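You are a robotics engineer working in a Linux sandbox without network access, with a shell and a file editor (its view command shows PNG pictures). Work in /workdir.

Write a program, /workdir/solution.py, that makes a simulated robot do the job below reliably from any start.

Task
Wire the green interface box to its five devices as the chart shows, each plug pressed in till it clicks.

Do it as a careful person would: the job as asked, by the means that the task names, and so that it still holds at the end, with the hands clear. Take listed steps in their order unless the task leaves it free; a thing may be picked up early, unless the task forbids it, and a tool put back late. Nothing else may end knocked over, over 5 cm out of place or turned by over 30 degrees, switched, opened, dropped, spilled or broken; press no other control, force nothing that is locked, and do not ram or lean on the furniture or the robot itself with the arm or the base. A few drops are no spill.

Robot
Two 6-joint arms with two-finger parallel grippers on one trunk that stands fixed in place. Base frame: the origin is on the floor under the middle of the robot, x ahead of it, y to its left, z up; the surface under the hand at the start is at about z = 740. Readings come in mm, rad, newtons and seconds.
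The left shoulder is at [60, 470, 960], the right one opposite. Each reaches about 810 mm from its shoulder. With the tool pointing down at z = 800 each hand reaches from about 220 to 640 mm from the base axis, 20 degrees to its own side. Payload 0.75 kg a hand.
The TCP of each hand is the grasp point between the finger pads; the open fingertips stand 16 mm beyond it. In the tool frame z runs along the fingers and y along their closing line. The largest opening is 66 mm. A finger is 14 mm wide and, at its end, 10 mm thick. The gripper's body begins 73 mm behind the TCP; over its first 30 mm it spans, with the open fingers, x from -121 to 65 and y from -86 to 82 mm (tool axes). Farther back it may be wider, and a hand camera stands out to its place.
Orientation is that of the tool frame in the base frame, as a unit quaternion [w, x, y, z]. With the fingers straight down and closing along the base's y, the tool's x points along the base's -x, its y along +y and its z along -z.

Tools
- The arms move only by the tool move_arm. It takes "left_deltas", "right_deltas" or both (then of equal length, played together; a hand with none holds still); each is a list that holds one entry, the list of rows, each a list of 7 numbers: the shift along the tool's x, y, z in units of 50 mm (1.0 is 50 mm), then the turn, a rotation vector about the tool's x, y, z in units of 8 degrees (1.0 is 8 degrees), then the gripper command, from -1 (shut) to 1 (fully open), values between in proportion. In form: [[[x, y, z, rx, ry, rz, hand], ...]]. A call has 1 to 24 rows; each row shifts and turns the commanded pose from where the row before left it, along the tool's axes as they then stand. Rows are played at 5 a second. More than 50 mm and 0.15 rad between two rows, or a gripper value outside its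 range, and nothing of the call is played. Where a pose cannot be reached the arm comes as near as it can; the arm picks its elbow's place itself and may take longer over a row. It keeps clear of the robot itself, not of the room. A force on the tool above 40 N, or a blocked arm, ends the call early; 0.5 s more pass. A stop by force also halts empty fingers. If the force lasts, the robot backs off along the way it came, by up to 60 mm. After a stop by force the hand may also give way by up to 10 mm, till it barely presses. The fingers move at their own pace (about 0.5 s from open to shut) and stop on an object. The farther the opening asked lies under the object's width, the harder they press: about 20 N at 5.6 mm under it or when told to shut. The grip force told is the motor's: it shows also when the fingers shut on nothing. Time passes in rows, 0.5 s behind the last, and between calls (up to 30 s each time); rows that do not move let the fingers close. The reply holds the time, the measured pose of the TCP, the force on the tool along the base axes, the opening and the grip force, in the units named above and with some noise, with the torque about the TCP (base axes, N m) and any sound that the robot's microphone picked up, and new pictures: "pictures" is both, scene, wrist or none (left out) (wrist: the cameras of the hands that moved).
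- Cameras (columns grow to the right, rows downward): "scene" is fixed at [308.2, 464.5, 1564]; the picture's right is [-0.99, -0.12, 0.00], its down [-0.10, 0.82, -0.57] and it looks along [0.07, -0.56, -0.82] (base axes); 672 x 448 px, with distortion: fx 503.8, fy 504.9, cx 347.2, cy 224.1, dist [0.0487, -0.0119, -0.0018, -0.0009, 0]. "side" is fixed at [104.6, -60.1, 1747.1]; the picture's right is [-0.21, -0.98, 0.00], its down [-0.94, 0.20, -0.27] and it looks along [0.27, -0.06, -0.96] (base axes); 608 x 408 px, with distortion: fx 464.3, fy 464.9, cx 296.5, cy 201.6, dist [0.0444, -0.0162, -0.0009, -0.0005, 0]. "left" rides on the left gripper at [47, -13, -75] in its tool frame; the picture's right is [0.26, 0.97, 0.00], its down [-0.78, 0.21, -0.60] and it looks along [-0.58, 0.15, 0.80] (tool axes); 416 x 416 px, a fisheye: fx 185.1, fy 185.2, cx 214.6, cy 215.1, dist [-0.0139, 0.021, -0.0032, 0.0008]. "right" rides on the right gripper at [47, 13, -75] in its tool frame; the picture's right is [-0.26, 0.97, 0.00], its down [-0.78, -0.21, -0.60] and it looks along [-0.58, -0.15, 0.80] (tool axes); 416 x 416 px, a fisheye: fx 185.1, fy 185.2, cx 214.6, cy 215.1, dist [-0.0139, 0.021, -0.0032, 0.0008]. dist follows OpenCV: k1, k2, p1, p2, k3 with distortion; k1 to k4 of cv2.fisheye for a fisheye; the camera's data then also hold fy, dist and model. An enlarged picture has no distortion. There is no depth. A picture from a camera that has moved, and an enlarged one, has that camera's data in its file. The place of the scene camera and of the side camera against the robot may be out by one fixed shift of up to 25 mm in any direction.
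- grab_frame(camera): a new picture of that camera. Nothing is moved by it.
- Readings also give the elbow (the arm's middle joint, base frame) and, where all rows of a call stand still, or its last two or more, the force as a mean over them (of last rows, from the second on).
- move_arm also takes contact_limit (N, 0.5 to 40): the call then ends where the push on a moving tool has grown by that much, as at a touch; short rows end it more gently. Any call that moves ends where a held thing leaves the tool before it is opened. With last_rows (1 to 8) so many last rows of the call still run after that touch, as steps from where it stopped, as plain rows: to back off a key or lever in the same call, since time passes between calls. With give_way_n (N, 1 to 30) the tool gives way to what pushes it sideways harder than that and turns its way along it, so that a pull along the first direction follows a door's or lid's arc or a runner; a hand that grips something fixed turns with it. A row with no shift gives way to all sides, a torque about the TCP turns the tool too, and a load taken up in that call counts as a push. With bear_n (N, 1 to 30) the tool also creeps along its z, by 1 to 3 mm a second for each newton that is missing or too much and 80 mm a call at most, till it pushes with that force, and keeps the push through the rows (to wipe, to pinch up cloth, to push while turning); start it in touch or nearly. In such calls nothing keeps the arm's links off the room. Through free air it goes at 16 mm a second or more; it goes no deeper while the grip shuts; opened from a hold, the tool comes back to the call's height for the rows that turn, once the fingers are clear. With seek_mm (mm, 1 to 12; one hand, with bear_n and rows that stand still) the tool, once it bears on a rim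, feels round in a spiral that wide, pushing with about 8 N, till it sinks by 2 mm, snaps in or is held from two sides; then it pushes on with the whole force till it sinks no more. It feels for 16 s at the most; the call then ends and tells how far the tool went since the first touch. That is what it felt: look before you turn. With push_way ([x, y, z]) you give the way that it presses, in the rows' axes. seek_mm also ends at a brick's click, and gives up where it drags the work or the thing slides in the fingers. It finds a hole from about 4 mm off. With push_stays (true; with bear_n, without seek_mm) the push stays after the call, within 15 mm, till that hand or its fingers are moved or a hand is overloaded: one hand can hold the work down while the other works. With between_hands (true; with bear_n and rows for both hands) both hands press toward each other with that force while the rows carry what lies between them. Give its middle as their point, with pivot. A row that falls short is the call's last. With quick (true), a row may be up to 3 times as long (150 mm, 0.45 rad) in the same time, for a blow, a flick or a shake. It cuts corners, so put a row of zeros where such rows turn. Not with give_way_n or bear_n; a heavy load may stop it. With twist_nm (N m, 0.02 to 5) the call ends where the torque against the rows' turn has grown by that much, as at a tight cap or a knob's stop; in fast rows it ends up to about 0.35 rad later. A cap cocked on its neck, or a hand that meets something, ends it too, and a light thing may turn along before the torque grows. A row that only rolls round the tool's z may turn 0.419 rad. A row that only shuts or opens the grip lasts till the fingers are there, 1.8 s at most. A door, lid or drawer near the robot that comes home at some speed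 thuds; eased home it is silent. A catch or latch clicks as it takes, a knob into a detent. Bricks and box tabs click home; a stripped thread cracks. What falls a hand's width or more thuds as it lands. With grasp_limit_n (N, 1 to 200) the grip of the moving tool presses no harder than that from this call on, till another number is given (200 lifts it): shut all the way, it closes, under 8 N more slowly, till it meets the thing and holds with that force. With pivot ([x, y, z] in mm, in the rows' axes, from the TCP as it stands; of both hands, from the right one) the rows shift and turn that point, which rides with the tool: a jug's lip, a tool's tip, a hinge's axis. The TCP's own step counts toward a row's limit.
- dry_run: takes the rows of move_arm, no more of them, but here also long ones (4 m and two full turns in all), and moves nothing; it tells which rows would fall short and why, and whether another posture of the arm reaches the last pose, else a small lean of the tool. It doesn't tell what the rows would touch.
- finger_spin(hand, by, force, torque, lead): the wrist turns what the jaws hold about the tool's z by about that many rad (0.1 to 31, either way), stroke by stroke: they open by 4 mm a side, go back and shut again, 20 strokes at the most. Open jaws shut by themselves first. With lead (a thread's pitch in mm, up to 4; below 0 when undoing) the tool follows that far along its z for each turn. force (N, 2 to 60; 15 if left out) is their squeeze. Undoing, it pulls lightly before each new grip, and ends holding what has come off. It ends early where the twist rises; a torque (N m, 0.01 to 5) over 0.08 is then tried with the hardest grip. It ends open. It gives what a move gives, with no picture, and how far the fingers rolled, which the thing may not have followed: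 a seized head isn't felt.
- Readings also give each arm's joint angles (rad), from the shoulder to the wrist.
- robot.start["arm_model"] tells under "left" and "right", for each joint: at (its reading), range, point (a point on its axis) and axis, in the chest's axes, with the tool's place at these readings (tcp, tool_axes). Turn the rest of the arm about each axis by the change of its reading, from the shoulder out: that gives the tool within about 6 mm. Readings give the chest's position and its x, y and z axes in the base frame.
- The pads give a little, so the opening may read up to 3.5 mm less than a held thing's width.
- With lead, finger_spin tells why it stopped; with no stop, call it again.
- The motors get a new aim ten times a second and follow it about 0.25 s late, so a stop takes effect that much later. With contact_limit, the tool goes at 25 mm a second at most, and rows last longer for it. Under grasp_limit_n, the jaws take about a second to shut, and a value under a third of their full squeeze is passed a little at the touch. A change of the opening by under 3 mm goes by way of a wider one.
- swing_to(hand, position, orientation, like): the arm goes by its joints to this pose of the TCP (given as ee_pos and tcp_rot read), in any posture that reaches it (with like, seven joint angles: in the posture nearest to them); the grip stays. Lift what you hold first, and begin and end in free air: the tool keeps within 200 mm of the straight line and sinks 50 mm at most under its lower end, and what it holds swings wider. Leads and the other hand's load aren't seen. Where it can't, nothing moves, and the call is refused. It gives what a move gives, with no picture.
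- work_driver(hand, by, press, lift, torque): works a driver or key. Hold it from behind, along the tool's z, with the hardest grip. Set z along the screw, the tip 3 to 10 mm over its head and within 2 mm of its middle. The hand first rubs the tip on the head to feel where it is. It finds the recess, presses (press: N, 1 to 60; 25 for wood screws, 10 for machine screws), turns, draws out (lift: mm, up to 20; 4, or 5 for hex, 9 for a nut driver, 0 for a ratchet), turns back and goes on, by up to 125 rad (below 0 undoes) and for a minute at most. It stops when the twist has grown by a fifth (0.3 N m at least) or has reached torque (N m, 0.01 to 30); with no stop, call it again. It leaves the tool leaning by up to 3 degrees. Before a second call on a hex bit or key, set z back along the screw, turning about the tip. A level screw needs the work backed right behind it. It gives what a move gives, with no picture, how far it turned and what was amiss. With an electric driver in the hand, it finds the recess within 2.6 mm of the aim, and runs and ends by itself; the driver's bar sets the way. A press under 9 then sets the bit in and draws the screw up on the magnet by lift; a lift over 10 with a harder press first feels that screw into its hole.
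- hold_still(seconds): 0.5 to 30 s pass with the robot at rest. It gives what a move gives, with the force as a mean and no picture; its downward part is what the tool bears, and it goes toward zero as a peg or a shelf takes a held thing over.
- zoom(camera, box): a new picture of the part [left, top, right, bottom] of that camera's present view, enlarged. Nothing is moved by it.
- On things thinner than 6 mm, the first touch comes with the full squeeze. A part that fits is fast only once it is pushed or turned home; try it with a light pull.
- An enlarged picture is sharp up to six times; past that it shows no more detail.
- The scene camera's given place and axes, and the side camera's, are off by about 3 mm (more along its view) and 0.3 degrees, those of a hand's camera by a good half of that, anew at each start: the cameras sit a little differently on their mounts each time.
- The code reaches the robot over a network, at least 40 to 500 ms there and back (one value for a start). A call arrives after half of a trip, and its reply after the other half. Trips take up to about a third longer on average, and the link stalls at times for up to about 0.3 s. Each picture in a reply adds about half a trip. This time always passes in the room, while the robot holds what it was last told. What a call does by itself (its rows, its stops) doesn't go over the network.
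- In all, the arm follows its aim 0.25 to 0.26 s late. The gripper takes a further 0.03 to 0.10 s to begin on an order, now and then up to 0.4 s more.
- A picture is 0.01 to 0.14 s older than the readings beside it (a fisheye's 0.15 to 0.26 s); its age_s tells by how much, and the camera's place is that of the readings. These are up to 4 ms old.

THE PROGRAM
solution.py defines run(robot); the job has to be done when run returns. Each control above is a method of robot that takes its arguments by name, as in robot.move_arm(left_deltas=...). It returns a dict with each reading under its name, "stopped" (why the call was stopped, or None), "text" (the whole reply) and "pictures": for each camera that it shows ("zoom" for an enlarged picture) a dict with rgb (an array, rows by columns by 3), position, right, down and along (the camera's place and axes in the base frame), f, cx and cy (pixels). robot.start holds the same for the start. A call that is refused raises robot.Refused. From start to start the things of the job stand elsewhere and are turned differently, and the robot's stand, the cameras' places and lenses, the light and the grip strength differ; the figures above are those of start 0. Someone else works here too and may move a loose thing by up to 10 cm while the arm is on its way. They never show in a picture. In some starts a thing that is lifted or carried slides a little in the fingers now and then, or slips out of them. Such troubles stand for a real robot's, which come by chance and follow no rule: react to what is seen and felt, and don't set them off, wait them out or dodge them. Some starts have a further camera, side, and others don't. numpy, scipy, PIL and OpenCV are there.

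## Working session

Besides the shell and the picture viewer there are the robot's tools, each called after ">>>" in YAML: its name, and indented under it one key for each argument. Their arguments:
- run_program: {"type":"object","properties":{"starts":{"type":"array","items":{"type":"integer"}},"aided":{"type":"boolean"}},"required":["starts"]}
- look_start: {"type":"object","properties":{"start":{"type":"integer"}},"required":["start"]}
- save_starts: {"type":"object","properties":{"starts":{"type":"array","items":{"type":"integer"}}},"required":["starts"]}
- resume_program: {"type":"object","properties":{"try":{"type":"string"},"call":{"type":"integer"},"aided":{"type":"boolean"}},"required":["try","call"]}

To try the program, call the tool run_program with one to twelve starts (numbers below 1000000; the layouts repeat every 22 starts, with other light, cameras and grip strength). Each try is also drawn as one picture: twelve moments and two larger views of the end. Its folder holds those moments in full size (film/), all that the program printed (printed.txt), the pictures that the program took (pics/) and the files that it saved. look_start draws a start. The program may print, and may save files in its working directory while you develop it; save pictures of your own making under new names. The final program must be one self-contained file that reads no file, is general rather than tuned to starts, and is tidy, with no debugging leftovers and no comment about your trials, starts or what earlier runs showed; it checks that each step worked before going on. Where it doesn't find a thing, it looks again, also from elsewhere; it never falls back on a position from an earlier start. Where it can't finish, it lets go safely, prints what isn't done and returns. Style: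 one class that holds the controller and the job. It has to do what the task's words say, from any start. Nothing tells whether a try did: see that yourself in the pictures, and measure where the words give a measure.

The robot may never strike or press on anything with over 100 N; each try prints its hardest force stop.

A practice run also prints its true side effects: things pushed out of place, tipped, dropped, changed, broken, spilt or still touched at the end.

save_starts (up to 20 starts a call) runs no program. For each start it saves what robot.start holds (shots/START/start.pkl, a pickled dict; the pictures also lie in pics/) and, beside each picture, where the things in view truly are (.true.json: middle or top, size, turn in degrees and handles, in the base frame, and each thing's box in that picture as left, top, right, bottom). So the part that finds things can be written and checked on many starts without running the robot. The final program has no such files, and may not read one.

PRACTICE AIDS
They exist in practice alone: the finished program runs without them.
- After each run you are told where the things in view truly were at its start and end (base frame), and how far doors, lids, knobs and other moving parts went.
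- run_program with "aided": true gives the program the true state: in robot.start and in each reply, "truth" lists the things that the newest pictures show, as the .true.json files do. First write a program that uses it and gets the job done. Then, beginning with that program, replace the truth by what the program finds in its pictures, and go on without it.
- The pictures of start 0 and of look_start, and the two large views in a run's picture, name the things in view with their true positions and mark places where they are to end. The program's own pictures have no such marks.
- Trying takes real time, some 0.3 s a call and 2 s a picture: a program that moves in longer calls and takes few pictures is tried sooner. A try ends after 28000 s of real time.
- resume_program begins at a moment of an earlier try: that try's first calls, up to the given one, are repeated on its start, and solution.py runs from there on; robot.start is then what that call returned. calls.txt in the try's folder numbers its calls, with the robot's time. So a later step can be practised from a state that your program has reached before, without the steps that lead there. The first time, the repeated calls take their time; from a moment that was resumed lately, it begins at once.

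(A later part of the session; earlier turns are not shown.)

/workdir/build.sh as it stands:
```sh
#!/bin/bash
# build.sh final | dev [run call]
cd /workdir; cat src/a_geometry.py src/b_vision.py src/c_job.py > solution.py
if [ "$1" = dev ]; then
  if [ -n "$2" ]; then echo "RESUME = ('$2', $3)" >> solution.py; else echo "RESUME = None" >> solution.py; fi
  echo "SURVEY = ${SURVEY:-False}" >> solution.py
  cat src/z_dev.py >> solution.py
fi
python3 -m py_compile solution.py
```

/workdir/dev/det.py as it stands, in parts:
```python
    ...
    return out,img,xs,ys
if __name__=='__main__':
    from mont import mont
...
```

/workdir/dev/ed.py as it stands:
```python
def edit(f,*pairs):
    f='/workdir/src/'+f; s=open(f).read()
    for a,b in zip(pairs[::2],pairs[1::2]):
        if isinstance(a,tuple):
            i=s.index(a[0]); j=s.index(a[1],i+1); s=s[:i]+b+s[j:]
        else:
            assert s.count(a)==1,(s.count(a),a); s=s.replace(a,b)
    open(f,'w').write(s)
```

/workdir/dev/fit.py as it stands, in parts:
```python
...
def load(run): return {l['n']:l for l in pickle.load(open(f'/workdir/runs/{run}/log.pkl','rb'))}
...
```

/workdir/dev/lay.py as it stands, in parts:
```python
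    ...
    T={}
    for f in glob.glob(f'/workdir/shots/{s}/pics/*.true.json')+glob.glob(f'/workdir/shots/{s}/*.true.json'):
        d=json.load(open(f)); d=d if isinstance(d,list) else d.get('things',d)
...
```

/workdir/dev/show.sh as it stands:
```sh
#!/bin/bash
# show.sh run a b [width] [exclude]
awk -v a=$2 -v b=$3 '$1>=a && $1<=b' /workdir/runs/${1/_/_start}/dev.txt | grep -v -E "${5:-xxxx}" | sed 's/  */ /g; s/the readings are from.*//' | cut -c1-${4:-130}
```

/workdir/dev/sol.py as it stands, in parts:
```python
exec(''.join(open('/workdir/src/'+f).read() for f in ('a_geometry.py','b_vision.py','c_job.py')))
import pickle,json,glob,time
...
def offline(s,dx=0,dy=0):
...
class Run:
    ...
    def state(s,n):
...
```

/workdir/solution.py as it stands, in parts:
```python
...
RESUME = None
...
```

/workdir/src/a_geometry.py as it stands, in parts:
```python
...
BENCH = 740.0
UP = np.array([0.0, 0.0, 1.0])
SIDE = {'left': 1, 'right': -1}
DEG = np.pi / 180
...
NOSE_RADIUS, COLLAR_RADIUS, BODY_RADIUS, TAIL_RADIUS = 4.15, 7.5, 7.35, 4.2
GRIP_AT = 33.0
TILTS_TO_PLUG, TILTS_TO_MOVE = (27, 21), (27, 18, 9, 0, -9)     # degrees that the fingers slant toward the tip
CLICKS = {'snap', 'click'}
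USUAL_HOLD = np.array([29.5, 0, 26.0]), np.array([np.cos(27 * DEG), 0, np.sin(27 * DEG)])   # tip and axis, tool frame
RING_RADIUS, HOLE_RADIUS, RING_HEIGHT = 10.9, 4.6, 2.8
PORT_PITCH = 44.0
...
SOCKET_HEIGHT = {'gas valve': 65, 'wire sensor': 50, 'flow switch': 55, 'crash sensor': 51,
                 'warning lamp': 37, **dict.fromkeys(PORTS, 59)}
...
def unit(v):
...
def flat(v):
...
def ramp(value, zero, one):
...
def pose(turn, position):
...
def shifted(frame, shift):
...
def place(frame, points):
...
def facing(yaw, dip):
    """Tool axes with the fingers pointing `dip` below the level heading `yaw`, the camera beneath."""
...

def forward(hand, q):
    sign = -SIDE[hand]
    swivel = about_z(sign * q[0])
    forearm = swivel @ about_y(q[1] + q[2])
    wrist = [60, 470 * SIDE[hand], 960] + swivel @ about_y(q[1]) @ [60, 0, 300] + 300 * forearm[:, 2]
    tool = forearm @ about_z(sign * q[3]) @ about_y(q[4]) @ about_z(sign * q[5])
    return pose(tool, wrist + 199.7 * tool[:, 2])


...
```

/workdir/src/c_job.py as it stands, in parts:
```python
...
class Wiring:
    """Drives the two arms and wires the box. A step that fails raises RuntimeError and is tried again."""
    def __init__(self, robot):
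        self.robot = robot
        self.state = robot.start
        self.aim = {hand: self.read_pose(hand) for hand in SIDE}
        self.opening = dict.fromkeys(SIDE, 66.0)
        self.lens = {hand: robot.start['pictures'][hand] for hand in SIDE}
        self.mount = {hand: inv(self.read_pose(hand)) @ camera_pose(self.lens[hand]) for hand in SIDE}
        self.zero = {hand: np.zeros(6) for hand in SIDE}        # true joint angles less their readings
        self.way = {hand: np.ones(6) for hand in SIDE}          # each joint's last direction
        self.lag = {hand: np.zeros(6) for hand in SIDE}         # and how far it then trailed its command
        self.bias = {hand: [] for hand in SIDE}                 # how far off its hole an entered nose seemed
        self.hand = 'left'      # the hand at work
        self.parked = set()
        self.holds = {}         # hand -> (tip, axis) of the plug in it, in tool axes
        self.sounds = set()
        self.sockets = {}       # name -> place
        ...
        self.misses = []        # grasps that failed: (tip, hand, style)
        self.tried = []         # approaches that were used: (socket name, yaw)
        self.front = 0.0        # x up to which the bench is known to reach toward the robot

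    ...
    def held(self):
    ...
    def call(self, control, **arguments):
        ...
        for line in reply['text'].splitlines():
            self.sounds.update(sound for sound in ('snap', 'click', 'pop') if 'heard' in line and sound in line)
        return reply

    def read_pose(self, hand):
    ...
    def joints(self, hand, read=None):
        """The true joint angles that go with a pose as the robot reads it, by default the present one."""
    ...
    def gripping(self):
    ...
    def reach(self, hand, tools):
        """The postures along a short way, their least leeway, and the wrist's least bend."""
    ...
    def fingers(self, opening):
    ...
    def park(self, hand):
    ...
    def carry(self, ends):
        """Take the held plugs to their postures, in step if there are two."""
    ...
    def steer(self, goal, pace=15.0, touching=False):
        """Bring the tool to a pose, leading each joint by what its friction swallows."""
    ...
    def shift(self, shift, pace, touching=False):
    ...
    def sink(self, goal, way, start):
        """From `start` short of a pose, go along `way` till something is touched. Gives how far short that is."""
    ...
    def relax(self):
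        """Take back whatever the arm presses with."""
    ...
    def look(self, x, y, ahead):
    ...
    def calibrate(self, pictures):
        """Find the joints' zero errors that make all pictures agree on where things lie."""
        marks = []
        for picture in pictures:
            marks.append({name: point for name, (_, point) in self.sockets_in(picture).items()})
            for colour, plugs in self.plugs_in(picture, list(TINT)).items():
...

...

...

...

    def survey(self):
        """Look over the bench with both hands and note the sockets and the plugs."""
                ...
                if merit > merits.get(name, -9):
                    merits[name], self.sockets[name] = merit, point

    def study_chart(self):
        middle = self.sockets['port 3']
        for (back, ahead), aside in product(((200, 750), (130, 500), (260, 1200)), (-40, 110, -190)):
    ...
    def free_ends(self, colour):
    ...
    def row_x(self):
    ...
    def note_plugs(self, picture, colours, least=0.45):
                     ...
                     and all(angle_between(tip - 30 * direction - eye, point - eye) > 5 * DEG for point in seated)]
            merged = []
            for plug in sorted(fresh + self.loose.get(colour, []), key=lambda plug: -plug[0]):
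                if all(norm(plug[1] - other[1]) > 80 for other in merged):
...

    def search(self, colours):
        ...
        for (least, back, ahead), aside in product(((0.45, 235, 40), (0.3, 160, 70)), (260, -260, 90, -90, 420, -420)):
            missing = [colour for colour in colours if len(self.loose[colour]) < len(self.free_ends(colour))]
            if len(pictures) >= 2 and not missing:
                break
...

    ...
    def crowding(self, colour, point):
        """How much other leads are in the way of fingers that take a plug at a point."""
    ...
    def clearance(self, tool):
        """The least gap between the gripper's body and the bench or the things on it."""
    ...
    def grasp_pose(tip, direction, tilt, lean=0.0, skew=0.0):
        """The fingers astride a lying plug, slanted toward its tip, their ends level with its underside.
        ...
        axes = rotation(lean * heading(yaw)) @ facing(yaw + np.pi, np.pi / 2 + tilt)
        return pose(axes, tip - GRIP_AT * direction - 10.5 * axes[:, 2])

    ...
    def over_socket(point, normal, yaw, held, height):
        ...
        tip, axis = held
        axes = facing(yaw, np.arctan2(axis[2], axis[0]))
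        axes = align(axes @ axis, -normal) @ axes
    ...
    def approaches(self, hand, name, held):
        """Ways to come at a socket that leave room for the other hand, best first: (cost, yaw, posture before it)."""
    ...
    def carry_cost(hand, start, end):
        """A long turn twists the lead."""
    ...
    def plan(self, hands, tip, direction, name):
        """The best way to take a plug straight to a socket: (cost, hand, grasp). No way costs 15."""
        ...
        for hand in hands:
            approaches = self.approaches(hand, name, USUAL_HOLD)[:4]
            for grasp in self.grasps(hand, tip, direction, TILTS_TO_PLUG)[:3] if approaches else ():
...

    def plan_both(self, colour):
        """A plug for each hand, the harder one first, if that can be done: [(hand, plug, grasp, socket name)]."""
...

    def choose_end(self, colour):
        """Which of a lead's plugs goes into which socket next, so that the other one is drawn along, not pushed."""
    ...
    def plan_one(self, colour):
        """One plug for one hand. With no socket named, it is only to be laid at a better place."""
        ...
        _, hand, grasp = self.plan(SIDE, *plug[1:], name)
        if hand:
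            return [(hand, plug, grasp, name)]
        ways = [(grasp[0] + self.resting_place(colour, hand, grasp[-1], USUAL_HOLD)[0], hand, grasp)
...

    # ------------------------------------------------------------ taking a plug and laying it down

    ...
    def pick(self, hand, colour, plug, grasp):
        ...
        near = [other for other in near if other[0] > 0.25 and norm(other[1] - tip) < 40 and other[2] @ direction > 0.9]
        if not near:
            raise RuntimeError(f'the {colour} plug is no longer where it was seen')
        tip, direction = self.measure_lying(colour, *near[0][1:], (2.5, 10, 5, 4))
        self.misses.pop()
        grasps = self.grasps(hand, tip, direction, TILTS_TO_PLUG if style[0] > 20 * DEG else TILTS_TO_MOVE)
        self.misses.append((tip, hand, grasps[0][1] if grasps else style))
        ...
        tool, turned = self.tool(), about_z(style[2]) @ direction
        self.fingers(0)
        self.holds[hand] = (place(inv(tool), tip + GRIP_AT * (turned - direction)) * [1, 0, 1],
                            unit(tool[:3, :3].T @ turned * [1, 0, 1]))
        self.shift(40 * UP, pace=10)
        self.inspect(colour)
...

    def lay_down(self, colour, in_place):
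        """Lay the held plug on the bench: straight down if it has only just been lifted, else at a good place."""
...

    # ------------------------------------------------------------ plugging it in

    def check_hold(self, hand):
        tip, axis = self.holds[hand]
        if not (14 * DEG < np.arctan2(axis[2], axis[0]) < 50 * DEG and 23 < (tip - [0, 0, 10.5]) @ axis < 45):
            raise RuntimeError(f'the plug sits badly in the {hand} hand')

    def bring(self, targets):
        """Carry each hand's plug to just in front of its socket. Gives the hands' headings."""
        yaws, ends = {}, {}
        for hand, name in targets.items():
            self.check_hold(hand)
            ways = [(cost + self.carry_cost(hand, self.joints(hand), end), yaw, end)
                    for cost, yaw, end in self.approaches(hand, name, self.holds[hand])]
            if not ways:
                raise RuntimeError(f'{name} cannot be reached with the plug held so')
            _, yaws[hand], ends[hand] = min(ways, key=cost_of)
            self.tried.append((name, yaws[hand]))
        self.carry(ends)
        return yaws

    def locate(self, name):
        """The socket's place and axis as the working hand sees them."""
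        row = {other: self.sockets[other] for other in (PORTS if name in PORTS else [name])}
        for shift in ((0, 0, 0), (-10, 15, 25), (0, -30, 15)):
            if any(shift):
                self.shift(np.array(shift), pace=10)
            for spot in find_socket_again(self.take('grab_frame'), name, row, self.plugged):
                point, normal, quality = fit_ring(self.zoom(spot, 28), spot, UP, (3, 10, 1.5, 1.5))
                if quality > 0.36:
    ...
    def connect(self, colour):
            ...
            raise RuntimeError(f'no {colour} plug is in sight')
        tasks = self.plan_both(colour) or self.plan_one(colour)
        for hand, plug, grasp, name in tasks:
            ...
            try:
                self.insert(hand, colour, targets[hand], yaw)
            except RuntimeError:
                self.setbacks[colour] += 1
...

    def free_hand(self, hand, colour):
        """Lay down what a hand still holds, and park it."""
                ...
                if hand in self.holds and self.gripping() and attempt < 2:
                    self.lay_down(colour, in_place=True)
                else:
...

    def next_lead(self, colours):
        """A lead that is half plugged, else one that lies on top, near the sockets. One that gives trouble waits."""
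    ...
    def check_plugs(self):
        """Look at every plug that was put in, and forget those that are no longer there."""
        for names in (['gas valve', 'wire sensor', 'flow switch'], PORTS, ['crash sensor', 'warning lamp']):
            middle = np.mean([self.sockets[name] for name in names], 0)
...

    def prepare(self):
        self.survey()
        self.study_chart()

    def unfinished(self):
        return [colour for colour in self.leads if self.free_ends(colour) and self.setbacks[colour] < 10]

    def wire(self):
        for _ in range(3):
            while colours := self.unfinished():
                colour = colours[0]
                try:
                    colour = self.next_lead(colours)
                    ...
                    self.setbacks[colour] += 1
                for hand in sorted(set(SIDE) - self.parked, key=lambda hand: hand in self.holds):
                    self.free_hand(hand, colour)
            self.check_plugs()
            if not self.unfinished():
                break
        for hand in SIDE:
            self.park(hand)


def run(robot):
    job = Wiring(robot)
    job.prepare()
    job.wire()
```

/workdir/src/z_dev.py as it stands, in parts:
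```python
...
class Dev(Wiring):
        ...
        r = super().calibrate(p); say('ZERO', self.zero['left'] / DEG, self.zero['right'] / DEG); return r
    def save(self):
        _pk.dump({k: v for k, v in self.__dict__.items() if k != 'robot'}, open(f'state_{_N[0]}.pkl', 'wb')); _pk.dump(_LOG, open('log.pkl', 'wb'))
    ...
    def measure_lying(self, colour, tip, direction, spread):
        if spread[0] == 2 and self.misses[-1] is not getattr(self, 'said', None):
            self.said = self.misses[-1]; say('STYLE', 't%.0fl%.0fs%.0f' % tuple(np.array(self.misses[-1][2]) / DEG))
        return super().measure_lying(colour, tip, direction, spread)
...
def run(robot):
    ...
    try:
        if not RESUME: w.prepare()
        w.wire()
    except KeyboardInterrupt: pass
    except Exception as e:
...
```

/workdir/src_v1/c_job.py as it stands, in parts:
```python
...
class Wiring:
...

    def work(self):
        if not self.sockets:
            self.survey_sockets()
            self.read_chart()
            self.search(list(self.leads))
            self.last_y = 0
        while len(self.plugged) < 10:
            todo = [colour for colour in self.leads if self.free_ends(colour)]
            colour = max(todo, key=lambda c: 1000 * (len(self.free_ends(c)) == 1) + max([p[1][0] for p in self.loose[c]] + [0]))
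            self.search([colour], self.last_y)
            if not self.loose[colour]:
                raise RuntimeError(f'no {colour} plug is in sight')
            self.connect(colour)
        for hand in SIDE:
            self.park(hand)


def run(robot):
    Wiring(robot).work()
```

```bash
cd /workdir/dev; python3 s.py 021 | cut -c1-260
```

```text
== 021_start44
31 blue l(451,146,90)t21l-8 h31,29,22 r(452,-430,-90) h30,26,28 >wire+ >p3+
145 red l(427,238,90) h30,30,29 r(387,-340,-98) h30,29,28 >p1x+ >crash+
270 green l(349,251,90) h29,30,29 r(352,-326,-90) h29,25,28 >flow+ >p5+
378 yellow l(373,152,90) h29,31,29 r(374,-428,-90) h30,26,29 >gas+ >p2+
493 black r(300,-441,-90) h28,26,30 >warning+
556 black !no hand can take black plug
600 black !no hand can take black plug
644 black r(526,-322,-83) !black is no longer where it was seen
690 black r(526,-322,-83) !black is no longer where it was seen
736 black !no hand can take black plug
780 black !no hand can take black plug
824 black r(522,-322,-90) !black is no longer where it was seen
870 black r(527,-323,-83) !black is no longer where it was seen
916 black !no hand can take black plug
960 black r(526,-322,-83) !black is no longer where it was seen
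1006 check
== 021_start49
31 red4 yel4 blu13 black r(278,-286,-90) h32,27,28 >warning+
141 blu17 black r(349,-35,112) h30,24,27 >p4xx+
260 blu12 yellow l(301,58,98)t21l-8s-17 h33,27,23 r(361,-513,-83) h31,26,28 >gas+ >p2+
402 blu14 green l(210,65,90)l8s50 h38,32,27 r(230,-512,-90)l-8s-17 h29,28,26 >flow+ >p5+
559 blu12 red r(359,-333,-112)t21s17 h35,29,22 l(314,219,112) h28,27,29 >crash+ >p1+
712 blue l(409,134,82)s-17 h28,28,28 r(394,-439,-83)l8 h31,29,28 >wire+ >p3x+
853 check
== 021_start51
31 yel5 bla12 blue l(463,187,90)t21 h31,28,22 r(424,-384,-98) h29,34,28 >wire+ >p3+
163 yel5 bla17 green r(280,-282,-90) h30,34,29 l(286,292,90) h29,31,28 >p5+ >flow+
291 yel5 bla20 red l(368,224,112) h30,35,29 r(381,-340,-105) h29,35,28 >p1+ >crash+
417 yel5 black r(329,-199,-105) h30,34,29 >warning+
485 black r(453,89,98)l-8 h27,36,28 >p4+
541 yellow l(344,347,90) h29,31,29 r(391,-227,-90) h29,34,28 >gas+ >p2+
646 check
== 021_start52
31 red13 bla24 blue l(452,308,90) h29,30,29 r(456,-266,-90) h30,32,29 >wire+ >p3+
171 red12 bla25 green r(283,-259,-90) h30,31,28 l(290,316,90) h29,31,29 >p5+ >flow+ !swing_to was refused: it found no way there; nothing moved
310 red14 bla24 yellow l(368,208,75) h28,36,29 r(453,-355,-75) h29,32,29 >gas+ >p2+
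442 red l(394,313,98) h29,31,29 r(397,-261,-90) h28,31,29 >p1+ >crash+
549 black l(350,280,90) h28,31,30 r(356,-295,-90) h28,31,30 >p4+ >warning+
660 check
== 021_start53
31 red12 yel4 blue l(403,146,90)t21 h30,23,22 r(402,-428,-90) h30,30,28 >wire+ >p3+
174 red10 yel3 green l(214,167,90)l8s50 !arm was stopped in row 3 (left hand): held thing left tool; 
227 red12 yel3 green l(207,193,105)s34 h32,30,28 r(241,-375,-90)l-8s-17 h33,33,28 >flow+ >p5+
370 red11 yel3 black r(338,-341,-105) h33,36,28 >warningx+
467 yel20 black r(306,-96,120) h27,24,32 >p4+
535 yellow l(359,144,82) h29,27,27 r(325,-428,-90) h31,30,28 >gas+ >p2+
647 red l(362,79,90)t21l-8s-17 h30,26,22 r(427,-487,-67) h30,29,28 >p1+ >crash+
761 check
== 021_start58
31 red8 yel7 bla10 gre20 blue l(283,194,142) h30,27,27 r(457,-317,-90) h31,26,28 >wire+ >p3+
160 red l(450,399,90)l-8 h29,30,28 r(433,-172,-90)t21 h32,23,22 >p1+ >crash+
272 yellow l(373,316,90) h29,28,29 r(376,-259,-90) h29,25,28 >gas+ >p2+
381 black l(316,369,98) h29,28,29 r(330,-202,-98) h30,26,29 >p4+ >warning+
489 green l(301,283,90) h28,29,29 r(321,-288,-75) h30,26,28 >flow+ !swing_to was refused: it found no way there; nothing moved >p5+
606 check
== 021_start62
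31 bla11 blue l(454,306,90) h29,26,29 r(457,-267,-90) h30,26,26 >wire+ >p3+
158 bla12 green l(290,223,90) h28,26,29 r(296,-346,-90) h28,27,28 >flow+ >p5+
285 bla10 red l(397,303,90) h30,20,21 r(424,-265,-90) h27,28,28 >p1+ >crash+
415 black l(415,378,82) h29,27,30 r(337,-189,-98) h29,30,28 >p4+ >warning+
537 yellow l(378,177,90) h30,26,28 r(374,-399,-90) h29,27,28 >gas+ >p2+
650 check
== 021_start65
31 red8 yel9 black l(398,300,82) h30,24,29 r(340,-270,-98) h29,29,28 >p4+ >warning+
158 red8 yel11 green l(304,349,90) h30,24,28 r(286,-222,-90) h31,30,27 >flow+ >p5+
300 red7 yel12 blue r(440,-423,-90)s17 h30,29,27 l(384,144,105)t21 h30,25,21 >p3+ >wire+
446 yellow l(402,193,90) h29,24,28 r(388,-380,-90) h30,30,28 >gas+ >p2+
559 red l(445,329,82) h29,24,28 r(400,-243,-90) h30,29,27 >p1+ >crash+
675 check
```

```bash
cd /workdir; ls runs/021_start44 runs/021_start44/film | head -50; cat runs/021_start44/printed.txt; cat dev/lay2.py
```

```text
runs/021_start44:
calls.txt
dev.txt
film
film.png
log.pkl
pics
printed.txt
solution.py
state_1006.pkl
state_145.pkl
state_270.pkl
state_31.pkl
state_378.pkl
state_493.pkl
state_556.pkl
state_600.pkl
state_644.pkl
state_690.pkl
state_736.pkl
state_780.pkl
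state_824.pkl
state_870.pkl
state_916.pkl
state_960.pkl

runs/021_start44/film:
00_0s.png
01_48s.png
02_94s.png
03_141s.png
04_221s.png
05_307s.png
06_473s.png
07_649s.png
08_802s.png
09_941s.png
10_1163s.png
11_1302s.png
9 plugged; setbacks 10 real 1851s
from sol import *
import sys
ims=[];lab=[]
for s in map(int,sys.argv[1:]):
    st=pickle.load(open(f'/workdir/shots/{s}/start.pkl','rb'))
    p=st['pictures'].get('side') or st['pictures']['scene']
    pts,im,seen=top_view(p,np.array([400,0,745.]),(210,520),1.3)
    ims.append(np.clip(im[::-1,::-1,::-1],0,255).astype(np.uint8)); lab.append(str(s))
mont(ims,2,'/workdir/out/a.png',1,lab)
```

View /workdir/start0/pics/000_scene.png

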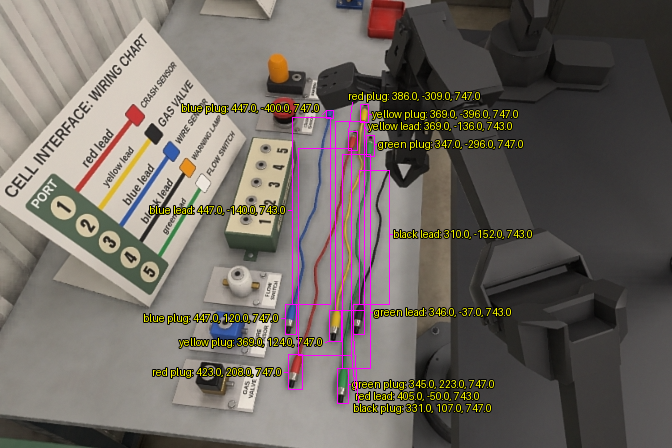

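```bash
cd /workdir/runs; ls -d * | tr '\n' ' '; echo; grep -l "left the tool" */dev.txt; grep -h "SETBACK" 01[5-9]*/dev.txt 02*/dev.txt | sed 's/^[0-9]* //' | cut -c1-70 | sed -E 's/(red|yellow|blue|black|green) //' | sort | uniq -c | sort -rn | head -20
```

```text
002_start1 004_start0 005_start0 006_start0 007_start0 007_start1 008_start0 009_start0 010_start0 011_start0 011_start1 012_start0 013_start10 013_start11 013_start12 013_start13 013_start2 013_start3 013_start4 013_start5 013_start6 013_start7 013_start8 013_start9 014_start0 015_start6 016_start4 016_start6 017_start0 017_start4 017_start8 017_start9 018_start9 019_start22 019_start27 019_start29 019_start36 019_start40 019_start43 020_start49 020_start51 020_start52 020_start58 020_start59 020_start61 020_start62 020_start65 021_start44 021_start49 021_start51 021_start52 021_start53 021_start58 021_start62 021_start65 
016_start6/dev.txt
021_start53/dev.txt
     32 SETBACK something bars the way to the plug
     32 SETBACK no hand can take the plug
     19 SETBACK swing_to was refused: it found no way there; nothing moved
     16 SETBACK no plug is in sight
     11 SETBACK warning lamp is not seen clearly
      8 SETBACK the plug is no longer where it was seen
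      6 SETBACK the plug has to be laid elsewhere first
      4 SETBACK the left hand cannot take the plug
      4 SETBACK the arm was stopped in row 5 (right hand): the force on the to
      3 SETBACK the arm was stopped in row 1 (right hand): the force on the to
      2 SETBACK the plug is not seen clearly
      2 SETBACK the plug is not in the fingers
      2 SETBACK the arm was stopped in row 4 (right hand): the force on the to
      2 SETBACK the arm was stopped in row 3 (right hand): the force on the to
      1 SETBACK the right arm was stopped: stopped in row 6 (right hand): the 
      1 SETBACK the right arm was stopped: stopped (right hand): the arm was b
      1 SETBACK the plug does not go into port 4
      1 SETBACK the plug does not go into port 2
      1 SETBACK the left arm was stopped: stopped in row 3 (left hand): the he
      1 SETBACK the arm was stopped in row 3 (left hand): the held thing left 
```

```bash
cd /workdir/dev; n=$(grep -n "found no way" ../runs/021_start58/dev.txt | head -1 | cut -d: -f2 | cut -d' ' -f1); echo $n; ./show.sh 021_58 $((n-6)) $((n+10)) 150 miss; n=$(grep -n "found no way" ../runs/021_start52/dev.txt | head -1 | cut -d: -f2 | cut -d' ' -f1); ./show.sh 021_52 $((n-6)) $((n+10)) 150 miss
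```

```text
568
562 move l p [535.5 220.1 819.8] F [5, -4, 11] w 13.7 heard: snap
563 fit_plug #159 q0.75 at [549.2 219.4 781.1] d[ 1.9 -0.4 0.2] turn 3.1 pitch -87
563 fit_ring #159 q0.79 at [547.9 219.3 791.9] d[-0.1 0.1 0.1] n[-1.1 0.1]
563 GAUGE across [-0.1 -0.3] h -10.2 tilt [0.9 2.1] held [27.3 -0.9 29.8] 30.7
563 PRESSED True
564 move l p [535.4 219.8 819.9] F [-2, 2, -3] w 13.7
565 move l p [535.3 220.4 819.7] F [-1, 1, -1] w 26.5
566 move l p [510.9 222. 834.6] F [7, -5, -7] w 26.5
567 move l p [439.3 219.4 906.2] F [5, -6, -6] w 26.5
568 SETBACK swing_to was refused: it found no way there; nothing moved
569 move l p [439.1 219.1 906. ] F [-1, 1, 1] w 26.5
570 move l p [439.1 219.1 906. ] F [-2, 1, 1] w 26.5
571 move l p [414. 220.1 917.9] F [6, -6, -5] w 26.5
572 move l p [343.2 221.6 987.4] F [5, -6, -4] w 26.5
573 swin l p [317.8 440.2 987.5] F [0, -1, -5] w 26.5
574 INSERT right 8 port 5
575 find_socket_again #160 [-2.2 5.6]
576 fit_ring #161 q0.63 at [558.7 -59. 797.2] d[-2.4 0.3 1. ] n[-1. 0.3]
577 move r p [548.2 -62.1 862.2] F [-7, -8, 4] w 13.9
578 fit_plug #162 q0.74 at [557.9 -59.3 822.6] d[ 0.4 -0.1 -0.2] turn 1.9 pitch -89
578 fit_ring #162 q0.67 at [558.9 -59.1 797. ] d[ 0.2 -0.1 -0.3] n[-1.3 0.3]
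578 GAUGE across [-1.6 -0.9] h 26.6 tilt [ 0.2 -2.3] held [29.8 1.8 26.5] 25.9
298 move l p [536.4 212.1 822.9] F [7, -3, 15] w 13.7 heard: snap
299 fit_plug #82 q0.62 at [551.9 212.5 783.1] d[ 2.6 -0.3 0.1] turn 2.8 pitch -87
299 fit_ring #82 q0.74 at [549.7 212.5 794.3] d[-0.4 0. -0.2] n[-1.5 0.1]
299 GAUGE across [1.5 0.2] h -11.4 tilt [1.1 1.6] held [28.2 0.6 32.2] 30.5
299 PRESSED True
300 move l p [536.2 211.7 822.8] F [4, -1, -5] w 13.7
301 move l p [536.1 212.1 822.7] F [3, -2, -4] w 27.5
302 move l p [508.8 213.2 838. ] F [7, -4, -7] w 27.5
303 move l p [438.9 211.4 907.3] F [6, -5, -6] w 27.5
304 SETBACK swing_to was refused: it found no way there; nothing moved
305 move l p [438.6 211.8 907. ] F [0, 1, 0] w 27.5
306 move l p [438.7 211.7 907.1] F [-1, 1, -1] w 27.5
307 move l p [411.4 212.3 921.3] F [5, -5, -5] w 27.5
308 move l p [339.9 213.3 989.7] F [2, -7, -3] w 27.5
309 swin l p [318.6 438.5 987.8] F [0, -1, -5] w 27.5
310 CONNECT t=426
311 swin l p [376.8 308.5 957.7] F [-6, 4, 0] w 27.5
313 find_plugs #83 red89(396,314,90) yel68(368,208,75) yel32(342,73,105) bla93(350,279,90) bla20(230,484,-173) bla17(346,166,-112)
314 swin l p [323.7 438.2 992.6] F [7, -2, 1] w 27.5
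```

```bash
cd /workdir; rm -rf src_v4; cp -r src src_v4; cd dev; cat > /tmp/e1.py <<'EOF'
from ed import edit
edit('a_geometry.py',
"TILTS_TO_PLUG, TILTS_TO_MOVE = (27, 21), (27, 18, 9, 0, -9)     # degrees that the fingers slant toward the tip\n",
"PAD_REACH = 10.5                                # how far beyond the TCP the axis of a held plug lies\n"
"TILTS_TO_PLUG = (27, 21)                        # degrees that the fingers slant toward the tip\n"
"TILTS_TO_MOVE = (27, 18, 9, 0, -9, -18, -27)\n",
("USUAL_HOLD = ", "RING_RADIUS"), "",
"def forward(hand, q):",
'''def usual_hold(tilt):
    """The tip and the axis, in tool axes, of a plug that was taken with the fingers so tilted."""
    axis = np.array([np.cos(tilt), 0, np.sin(tilt)])
    return GRIP_AT * axis + PAD_REACH * UP, axis


def tilt_of(held):
    return np.arctan2(held[1][2], held[1][0])


def forward(hand, q):''')
edit('c_job.py',
"        self.tried = []  ", "        self.phantoms = []      # where a closer look showed no plug: (colour, tip)\n        self.tried = []  ",
"for sound in ('snap', 'click', 'pop') if", "for sound in CLICKS if",
"""            merged = []
""", """            doubted = [tip for other, tip in self.phantoms if other == colour]
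            fresh = [(score - any(norm(tip - other) < 25 for other in doubted), tip, way) for score, tip, way in fresh]
            merged = []
""",
"""            missing = [colour for colour in colours if len(self.loose[colour]) < len(self.free_ends(colour))]
""", """            missing = [colour for colour, plugs in self.loose.items()
                       if sum(score > 0 for score, _, _ in plugs) < len(self.free_ends(colour))]
""",
"tip - GRIP_AT * direction - 10.5 * axes[:, 2])", "tip - GRIP_AT * direction - PAD_REACH * axes[:, 2])",
"facing(yaw, np.arctan2(axis[2], axis[0]))", "facing(yaw, tilt_of(held))",
"self.approaches(hand, name, USUAL_HOLD)[:4]", "self.approaches(hand, name, usual_hold(27 * DEG))[:4]",
("    def plan_both(self, colour):", "    def choose_end"),
'''    def plan_move(self, hands, colour, plug, bound=None):
        """The best way to take a plug only to lay it at a better place: (cost, hand, grasp)."""
        options = [(50, None, None)]
        for hand, tilt in product(hands, TILTS_TO_MOVE):
            for grasp in self.grasps(hand, *plug[1:], [tilt])[:1]:
                onward = self.resting_place(colour, hand, grasp[-1], usual_hold(tilt * DEG), bound)[0]
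                options.append((grasp[0] + onward, hand, grasp))
        return min(options, key=cost_of)

    def plan_both(self, colour, helped=False):
        """A plug for each hand, the harder one first, if that can be done: [(hand, plug, grasp, socket name)].

        helped: a hand that cannot reach its socket is to keep its end from straying while the other one plugs in.
        """
        plugs = sorted(self.loose[colour], key=lambda plug: -plug[1][1])
        names = sorted(self.free_ends(colour), key=lambda name: -self.sockets[name][1])
        if len(plugs) < 2 or plugs[0][1][1] - plugs[1][1][1] < 440:
            return []
        tasks = []
        for hand, plug, name, other in zip(SIDE, plugs, names, names[::-1]):
            grasp = self.plan([hand], *plug[1:], name)[2]
            if helped and not grasp:
                grasp, name = self.plan_move([hand], colour, plug, other)[2], None
            tasks.append((hand, plug, grasp, name))
        _, _, grasps, names = zip(*tasks)
        return sorted(tasks, key=lambda task: -task[2][0]) if all(grasps) and any(names) else []

''',
("        if hand:\n            return [(hand, plug, grasp, name)]", "    # ------------------------------------------------------------ taking a plug"),
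'''        if not hand:
            (_, hand, grasp), name = self.plan_move(SIDE, colour, plug), None
        if not hand:
            raise RuntimeError(f'no hand can take the {colour} plug')
        return [(hand, plug, grasp, name)]

    def resting_place(self, colour, hand, start, held, bound=None):
        """Where a hand can lay a plug so that it can be taken to a socket: (cost, posture above, pose).

        bound: the socket to which the other hand is about to take the other end.
        """
        here = forward(hand, start)[:3, 3]
        free = [name for name in self.free_ends(colour) if name != bound]
        ends = [self.sockets[name] for name in self.leads[colour] if name not in free]
        ends += [self.read_pose(other)[:3, 3] for other in self.holds if other != hand]
        ends += sorted((tip for _, tip, _ in self.loose[colour]), key=lambda tip: -norm(tip - here))
        anchor, span = ends[0] if ends else np.array([self.row_x(), 0, 0]), 380 if len(free) == 1 else 470
        spots = []
        for x, y in product(np.arange(max(self.front, 260), self.row_x() - 120, 25), range(-425, 426, 25)):
            spot = np.array([x, y, BENCH + BODY_RADIUS])
            strain, direction = abs(norm(flat(spot - anchor)) - span) / 25, unit(flat(spot - anchor))
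            if strain < 4:
                tip = spot + GRIP_AT * direction
                axes = self.grasp_pose(tip, direction, np.clip(tilt_of(held), -0.55, 0.55))[:3, :3]
                tool = pose(axes, tip - axes @ held[0])
                stages, room, bend = self.reach(hand, (tool, shifted(tool, -70 * axes[:, 2]), shifted(tool, 40 * UP)))
                if room > 0.03 and bend > 0.12 and self.clearance(tool) > 4:
                    cost = strain + 3 * self.crowding(colour, spot) + norm(spot - here) / 200 + ramp(room, 0.2, 0)
                    spots.append((cost, tip, direction, stages[-1], tool))
        options = [(99, None, None)]
        for cost, tip, direction, above, tool in sorted(spots, key=cost_of)[:10]:
            onward = min(self.plan(SIDE, tip, direction, name)[0] for name in free)
            options.append((cost + self.carry_cost(hand, start, above) + onward, above, tool))
        return min(options, key=cost_of)

''',
"""        if not near:
""", """        if not near:
            self.phantoms.append((colour, tip))
""",
"TILTS_TO_PLUG if style[0] > 20 * DEG else TILTS_TO_MOVE)", "TILTS_TO_PLUG if style[0] > 20 * DEG else [style[0] / DEG])",
"""        self.fingers(0)
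""", """        self.fingers(0)
        if not 12 < self.state[f'{hand}_gripper_width'] < 16:
            raise RuntimeError(f'the fingers do not have the {colour} plug by its body')
""",
("    def lay_down(self", "    # ------------------------------------------------------------ plugging it in"),
'''    def lay_down(self, colour):
        """Lay the held plug on the bench: straight down if it is level and just above it, else at a good place."""
        tool = self.tool()
        tip, direction = place(tool, self.held[0]), tool[:3, :3] @ self.held[1]
        if tip[2] < BENCH + 70 and direction[2] > -0.5:
            tool = shifted(tool, (BENCH + BODY_RADIUS - (tip - GRIP_AT * direction)[2]) * UP)
        else:
            _, above, tool = self.resting_place(colour, self.hand, self.joints(self.hand), self.held)
            if above is None:
                raise RuntimeError(f'there is no place to lay the {colour} plug')
            self.carry({self.hand: above})
        self.steer(shifted(tool, 25 * UP))
        self.sink(shifted(tool, -3 * UP), -UP, 15)
        self.loose[colour].append((0, place(tool, self.held[0]), tool[:3, :3] @ self.held[1]))
        self.let_go()

    def let_go(self):
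        """Open the working hand, draw it back and park it, from farther off if it finds no way."""
        self.holds.pop(self.hand, None)
        self.fingers(max(self.opening[self.hand], 27))
        back = -self.tool()[:3, 2]
        if self.tool()[2, 3] < BENCH + 170:
            self.shift(30 * back, pace=8)
            self.shift(80 * back + 30 * UP, pace=20)
        try:
            self.park(self.hand)
        except RuntimeError:
            self.shift(70 * back + 50 * UP, pace=20)
            self.park(self.hand)

''',
("    def check_hold(self", "    def locate(self"),
'''    def check_hold(self, hand):
        tip, axis = held = self.holds[hand]
        if not (14 * DEG < tilt_of(held) < 50 * DEG and 23 < (tip - PAD_REACH * UP) @ axis < 45):
            raise RuntimeError(f'the plug sits badly in the {hand} hand')

    def bring(self, colour, targets):
        """Carry each hand's plug to just in front of its socket, or over a resting place if it has none.

        Gives the headings of the hands that stand at sockets.
        """
        yaws, ends = {}, {}
        for hand, name in targets.items():
            if name:
                self.check_hold(hand)
                ways = [(cost + self.carry_cost(hand, self.joints(hand), end), yaw, end)
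                        for cost, yaw, end in self.approaches(hand, name, self.holds[hand])]
                _, yaws[hand], ends[hand] = min(ways + [(99, 0, None)], key=cost_of)
                self.tried.append((name, yaws[hand]))
            else:
                bound = next(filter(None, targets.values()), None)
                _, ends[hand], _ = self.resting_place(colour, hand, self.joints(hand), self.holds[hand], bound)
            if ends[hand] is None:
                raise RuntimeError(f'the {hand} hand cannot take the {colour} plug on as it holds it')
        self.carry(ends)
        return yaws

''',
("        tasks = self.plan_both(colour) or", "            try:\n                self.insert"),
'''        tasks = self.plan_both(colour, helped=self.setbacks[colour] < 3) or self.plan_one(colour)
        for hand, plug, grasp, _ in tasks:
            self.pick(hand, colour, plug, grasp)
            self.loose[colour] = [other for other in self.loose[colour] if other is not plug]
        targets = {hand: name for hand, _, _, name in tasks}
        self.setbacks[colour] += not any(targets.values())
        for hand, yaw in self.bring(colour, targets).items():
''',
"self.lay_down(colour, in_place=True)", "self.lay_down(colour)",
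)
EOF
python3 /tmp/e1.py; cat > t1.py <<'EOF'
from sol import *
# offline check of the plans on all layouts, from the true plug places
OFF={0:(0,-100),2:(0,-100),5:(-50,-100),9:(-50,-100),11:(0,-50),8:(0,50),14:(0,50),18:(0,50)}
LEADS={'red': ('port 1', 'crash sensor'), 'yellow': ('port 2', 'gas valve'),'blue': ('port 3', 'wire sensor'), 'black': ('port 4', 'warning lamp'),'green': ('port 5', 'flow switch')}
def plugs(s):
    T={}
    for f in glob.glob(f'/workdir/shots/{s}/pics/*.true.json'):
        for t in json.load(open(f))['things']: T[(t['name'],tuple(t.get('centre',[0])))]=t
    out={}
    for (n,p),t in T.items():
        if n.endswith(' plug'):
            c=n.split()[0]; ld=[v for k,v in T.items() if k[0]==c+' lead'][0]
            e=min(ld['corners'],key=lambda e:norm(np.subtract(e,p))); d=unit(flat(np.subtract(p,e)))
            out.setdefault(c,[]).append((1,np.array(p)+26.5*d,d))
    return out,[t for (n,p),t in T.items() if 'gas' in n or 'flow' in n or 'crash' in n]
def one(s):
    w=offline(s,*OFF.get(s,(0,0))); L,dev=plugs(s); w.front=min([p[1][0] for v in L.values() for p in v]+[330])
    w.leads=LEADS; w.setbacks=dict.fromkeys(w.leads,0); line=f'{s} '; t0=time.time()
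    for c in LEADS:
        w.loose={c:L[c]}
        try: T=w.plan_both(c,True) or w.plan_one(c)
        except RuntimeError as e: line+=f' {c[:3]}:NONE'; continue
        line+=f' {c[:3]}{len(L[c]) if len(L[c])!=2 else ""}:'+'/'.join(h[0]+('t%.0fl%.0fs%.0f'%tuple(np.array(g[1])/DEG)).replace('t27','').replace('l0','').replace('s0','')+('' if len(T)==2 and n else '>'+str(n)) for h,p,g,n in T)
        for h,p,g,n in T:
            if n is None:
                b=next(filter(None,[t[3] for t in T]),None); held=usual_hold(g[1][0])
                cost,_,tool=w.resting_place(c,h,g[-1],held,b); line+=f'[{cost:.1f} {place(tool,held[0])[:2]}]'
    return line+f' {time.time()-t0:.1f}s'
if __name__=='__main__':
    from multiprocessing import Pool
    for l in Pool(4).imap(one,range(22)): print(l)
EOF
nproc; time python3 t1.py
```

```text
2Traceback (most recent call last):
  File "/tmp/e1.py", line 1, in <module>
    from ed import edit
ModuleNotFoundError: No module named 'ed'
multiprocessing.pool.RemoteTraceback: 
"""
Traceback (most recent call last):
  File "/workdir/dev/t1.py", line 21, in one
    try: T=w.plan_both(c,True) or w.plan_one(c)
           ~~~~~~~~~~~^^^^^^^^
TypeError: Wiring.plan_both() takes 2 positional arguments but 3 were given
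"""

The above exception was the direct cause of the following exception:

Traceback (most recent call last):
  File "/workdir/dev/t1.py", line 31, in <module>
    for l in Pool(4).imap(one,range(22)): print(l)
             ~~~~~~~~~~~~^^^^^^^^^^^^^^^
TypeError: Wiring.plan_both() takes 2 positional arguments but 3 were given

real	0m1.612s
user	0m1.158s
sys	0m0.335s
```

```bash
cd /workdir/dev; export PYTHONPATH=/workdir/dev; python3 /tmp/e1.py && sed -i 's/Pool(4)/Pool(2)/' t1.py && time python3 t1.py
```

```text
Traceback (most recent call last):
  File "/workdir/dev/t1.py", line 1, in <module>
    from sol import *
  File "/workdir/dev/sol.py", line 1, in <module>
    exec(''.join(open('/workdir/src/'+f).read() for f in ('a_geometry.py','b_vision.py','c_job.py')))
    ~~~~^^^^^^^^^^^^^^^^^^^^^^^^^^^^^^^^^^^^^^^^^^^^^^^^^^^^^^^^^^^^^^^^^^^^^^^^^^^^^^^^^^^^^^^^^^^^^
  File "<string>", line 11, in <module>
ModuleNotFoundError: No module named 'cv2'

real	0m0.143s
user	0m0.127s
sys	0m0.016s
```

```bash
cd /workdir/dev; time python3 t1.py
```

```text
0  red:l/r yel:l/r blu:lt21l-8/r bla:lt-18>None/r[5.2 [350.9 -70.1]] gre:l/r 9.1s
1  red:rl8/l yel:l/r blu:rl8/l bla:l/r gre:r/l 1.2s
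2  red:l/r yel:lt21l-8s-34/r blu:lt21l-8/r bla:lt-18>None/r[5.3 [345.8 -70.2]] gre:r/l 9.4s
3  red:l/r yel:l/r blu:lt21/r bla:l/r gre:rl-8/l 1.1s
4  red:l/r yel:lt21/r blu:lt21/r bla:l/r gre:ll8/r 1.3s
5  red:rl8s17/l yel:lt21l-8s-17/r blu:lt21/r bla:lt-9>None/r[6.1 [295.8 -70.2]] gre:ll8s50/rl-8s-34 9.4s
6  red:l/r yel:l/r blu:lt21/r bla:l/r gre:r/l 1.3s
7  red:l/r yel:l/r blu:ll-8/r bla:l/r gre:r/l 1.2s
8  red:l/r yel:l/r blu:lt21/r bla:l/r gre:r/l 1.3s
9  red:lt21l-8s-17/r yel:l/r blu:lt21/r bla:lt-9>None/r[5.7 [295.8 -70.2]] gre:ll8s50/rl-8s-34 9.7s
10  red:rl8/l yel:l/r blu:lt21/r bla:l/r gre:l/r 1.3s
11  red:l/r yel:l/r blu:lt21/r bla:lt-9>None/r[5.1 [345.8 -20.2]] gre:ll8/r 11.0s
12  red:rt21/l yel:l/r blu:lt21/r bla:l/r gre:l/r 1.3s
13  red:l/r yel:l/r blu:lt21/r bla:l/r gre:r/l 1.3s
14  red:rl8/l yel:l/r blu:l/r bla:l/r gre:r/l 1.3s
15  red:l/r yel:l/r blu:lt21/r bla:l/r gre:lt21/r 1.1s
16  red:l/r yel:l/r blu:rl8/l bla:l/r gre:l/r 1.1s
17  red:rl8/l yel:lt21/r blu:lt21/r bla:l/r gre:r/l 1.2s
18  red:l/r yel:l/r blu:lt21/r bla:l/r gre:l/r 1.1s
19  red:rt21l8s17/ll-8 yel:l/r blu:rl8/l bla:l/r gre:r/l 1.3s
20  red:r/l yel:l/r blu:lt21/r bla:l/r gre:r/l 1.3s
21  red:l/r yel:l/r blu:lt21/r bla:l/r gre:l/r 1.2s
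real	0m36.309s
user	1m2.630s
sys	0m0.253s
```

```bash
cd /workdir/dev; cat > /tmp/e2.py <<'EOF'
import sys; sys.path.append('/workdir/dev')
from ed import edit
edit('c_job.py',
("    def survey(self):", "        for picture in pictures:\n            self.note_plugs"),
'''    def survey(self, nudge):
        """Look over the bench with both hands, from places `nudge` off the usual, and note sockets and plugs."""
        self.zero, self.sockets, self.loose = {hand: np.zeros(6) for hand in SIDE}, {}, {}
        views = ((350, 60, 190), (370, 270, 170), (310, 290, 40), (300, 110, 60))
        pictures = self.calibrate([self.look(x + nudge, (y + nudge) * side, ahead)
                                   for side in (1, -1) for x, y, ahead in views])
''',
"""                    merits[name], self.sockets[name] = merit, point
""", """                    merits[name], self.sockets[name] = merit, point
        if missing := [name for name in SOCKET_HEIGHT if name not in self.sockets]:
            raise RuntimeError(f'no socket is found for {", ".join(missing)}')
""",
("    def prepare(self):", "    def unfinished"),
'''    def prepare(self):
        """Find the sockets and read the chart, starting afresh from other places if that fails."""
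        for nudge in (0, 25, -15):
            try:
                self.survey(nudge)
                self.study_chart()
                return
            except RuntimeError as trouble:
                print(f'Looking again: {trouble}')
        raise RuntimeError('the sockets or the chart cannot be made out')

''',
"""                for hand in sorted(set(SIDE) - self.parked, key=lambda hand: hand in self.holds):
                    self.free_hand(hand, colour)
""", """                self.free_hands(colour)
""",
("    def free_hand(self", "    def next_lead"),
'''    def free_hands(self, colour=None):
        """Lay down what the hands still hold of a lead, and park them."""
        for hand in sorted(set(SIDE) - self.parked, key=lambda hand: hand in self.holds):
            self.hand = hand
            for attempt in range(3):
                with suppress(RuntimeError):
                    self.relax()
                    if hand in self.holds and self.gripping() and attempt < 2:
                        self.lay_down(colour)
                    else:
                        self.let_go()
                    break

''',
"""                break
        for hand in SIDE:
            self.park(hand)


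def run(robot):
    job = Wiring(robot)
    job.prepare()
    job.wire()
""", '''                return

    def work(self):
        """Do the job, leave the hands clear, and tell what is not done."""
        try:
            self.prepare()
            self.wire()
        except RuntimeError as trouble:
            print(f'Giving up: {trouble}')
        self.free_hands()
        if not self.leads:
            print('Not done: no lead is plugged in')
        for colour in self.leads:
            for name in self.free_ends(colour):
                print(f'Not done: the {colour} lead is not plugged into {name}')


def run(robot):
    Wiring(robot).work()
''')
edit('z_dev.py',
"""        if not RESUME: w.prepare()
        w.wire()
""", """        if RESUME: w.prepare = lambda: None
        w.work()
""")
EOF
python3 /tmp/e2.py; cd /workdir; ./build.sh dev 021_start44 493
```

```text
(no output)
```

>>> resume_program:
  try: "021_start44"
  call: 493

```text
start 44: the program crashed; ended at 646 s after 0 calls; force stops 0; side effects: none; picture: runs/022_start44/film.png
truly, at the start (base frame, mm): yellow lead middle [369.0, -136.0, 743.0]; yellow plug middle [369.0, 124.0, 747.0], turned 180.0 degrees; yellow plug middle [369.0, -396.0, 747.0], turned 1.0 degrees; blue lead middle [447.0, -140.0, 743.0]; blue plug middle [447.0, 120.0, 747.0], turned 2.0 degrees; blue plug middle [447.0, -400.0, 747.0], turned 2.0 degrees; green lead middle [346.0, -37.0, 743.0]; green plug middle [345.0, 223.0, 747.0], turned 180.0 degrees; green plug middle [347.0, -296.0, 747.0], turned 9.0 degrees; red lead middle [405.0, -50.0, 743.0]; red plug middle [423.0, 208.0, 747.0], turned 169.0 degrees; red plug middle [386.0, -309.0, 747.0], turned -4.0 degrees; black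 lead middle [310.0, -152.0, 743.0]; black plug middle [331.0, 107.0, 747.0], turned 176.0 degrees; black plug middle [292.0, -411.0, 747.0], turned -4.0 degrees
truly, at the end (base frame, mm): yellow lead middle [467.0, 92.0, 848.0]; yellow plug middle [543.0, 242.0, 819.0], turned 9.0 degrees; yellow plug middle [517.0, -123.0, 803.0], turned 35.0 degrees; blue lead middle [564.0, 16.0, 927.0]; blue plug middle [544.0, 155.0, 804.0], turned -2.0 degrees; blue plug middle [553.0, -130.0, 814.0], turned -168.0 degrees; green lead middle [566.0, -72.0, 929.0]; green plug middle [544.0, 68.0, 809.0], turned -14.0 degrees; green plug middle [554.0, -218.0, 814.0], turned 170.0 degrees; red lead middle [502.0, -221.0, 806.0]; red plug middle [554.0, -43.0, 814.0], turned -23.0 degrees; red plug middle [349.0, -304.0, 748.0], turned 45.0 degrees; black lead middle [310.0, -152.0, 743.0]; black plug middle [331.0, 107.0, 747.0], turned 176.0 degrees; black plug middle [292.0, -411.0, 747.0], turned -4.0 degrees; thumb nut middle [359.0, 515.0, 749.0], turned -90.0 degrees
Traceback (most recent call last):
  File "solution.py", line 1581, in run
    w = Dev(robot); w.__dict__.update(_pk.load(open(f'/workdir/runs/{RESUME[0]}/state_{RESUME[1]}.pkl', 'rb'))); _N[0] = RESUME[1]
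  File "solution.py", line 627, in __init__
    self.lens = {hand: robot.start['pictures'][hand] for hand in SIDE}
                       ~~~~~~~~~~~~~~~~~~~~~~~^^^^^^
KeyError: 'left'
```

```bash
cd /workdir/dev; cat > /tmp/e3.py <<'EOF'
import sys; sys.path.append('/workdir/dev')
from ed import edit
edit('z_dev.py', "w = Dev(robot); w.__dict__.update(", "w = Dev.__new__(Dev); w.robot = robot; w.phantoms = []; w.__dict__.update(")
EOF
python3 /tmp/e3.py; cd /workdir; ./build.sh dev 021_start44 493
```

```text
(no output)
```

>>> resume_program:
  try: "021_start44"
  call: 493

```text
start 44: the program ran to its end; ended at 646 s after 0 calls; force stops 0; side effects: none; picture: runs/023_start44/film.png
truly, at the start (base frame, mm): yellow lead middle [369.0, -136.0, 743.0]; yellow plug middle [369.0, 124.0, 747.0], turned 180.0 degrees; yellow plug middle [369.0, -396.0, 747.0], turned 1.0 degrees; blue lead middle [447.0, -140.0, 743.0]; blue plug middle [447.0, 120.0, 747.0], turned 2.0 degrees; blue plug middle [447.0, -400.0, 747.0], turned 2.0 degrees; green lead middle [346.0, -37.0, 743.0]; green plug middle [345.0, 223.0, 747.0], turned 180.0 degrees; green plug middle [347.0, -296.0, 747.0], turned 9.0 degrees; red lead middle [405.0, -50.0, 743.0]; red plug middle [423.0, 208.0, 747.0], turned 169.0 degrees; red plug middle [386.0, -309.0, 747.0], turned -4.0 degrees; black lead middle [310.0, -152.0, 743.0]; black plug middle [331.0, 107.0, 747.0], turned 176.0 degrees; black plug middle [292.0, -411.0, 747.0], turned -4.0 degrees
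truly, at the end (base frame, mm): yellow lead middle [467.0, 92.0, 848.0]; yellow plug middle [543.0, 242.0, 819.0], turned 9.0 degrees; yellow plug middle [517.0, -123.0, 803.0], turned 35.0 degrees; blue lead middle [564.0, 16.0, 927.0]; blue plug middle [544.0, 155.0, 804.0], turned -2.0 degrees; blue plug middle [553.0, -130.0, 814.0], turned -168.0 degrees; green lead middle [566.0, -72.0, 929.0]; green plug middle [544.0, 68.0, 809.0], turned -14.0 degrees; green plug middle [554.0, -218.0, 814.0], turned 170.0 degrees; red lead middle [502.0, -221.0, 806.0]; red plug middle [554.0, -43.0, 814.0], turned -23.0 degrees; red plug middle [349.0, -304.0, 748.0], turned 45.0 degrees; black lead middle [310.0, -152.0, 743.0]; black plug middle [331.0, 107.0, 747.0], turned 176.0 degrees; black plug middle [292.0, -411.0, 747.0], turned -4.0 degrees; thumb nut middle [359.0, 515.0, 749.0], turned -90.0 degrees
FAILED AttributeError("Can't get local object 'run.<locals>.<lambda>'")
8 plugged; setbacks 0 real 0s
```

```bash
cd /workdir/dev; cat > /tmp/e3.py <<'EOF'
import sys; sys.path.append('/workdir/dev')
from ed import edit
edit('z_dev.py', "        if RESUME: w.prepare = lambda: None\n", "", "    def save(self):", "    def prepare(self):\n        if not RESUME: super().prepare()\n    def save(self):")
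EOF
python3 /tmp/e3.py; cd /workdir; ./build.sh dev 021_start44 493
```

```text
(no output)
```

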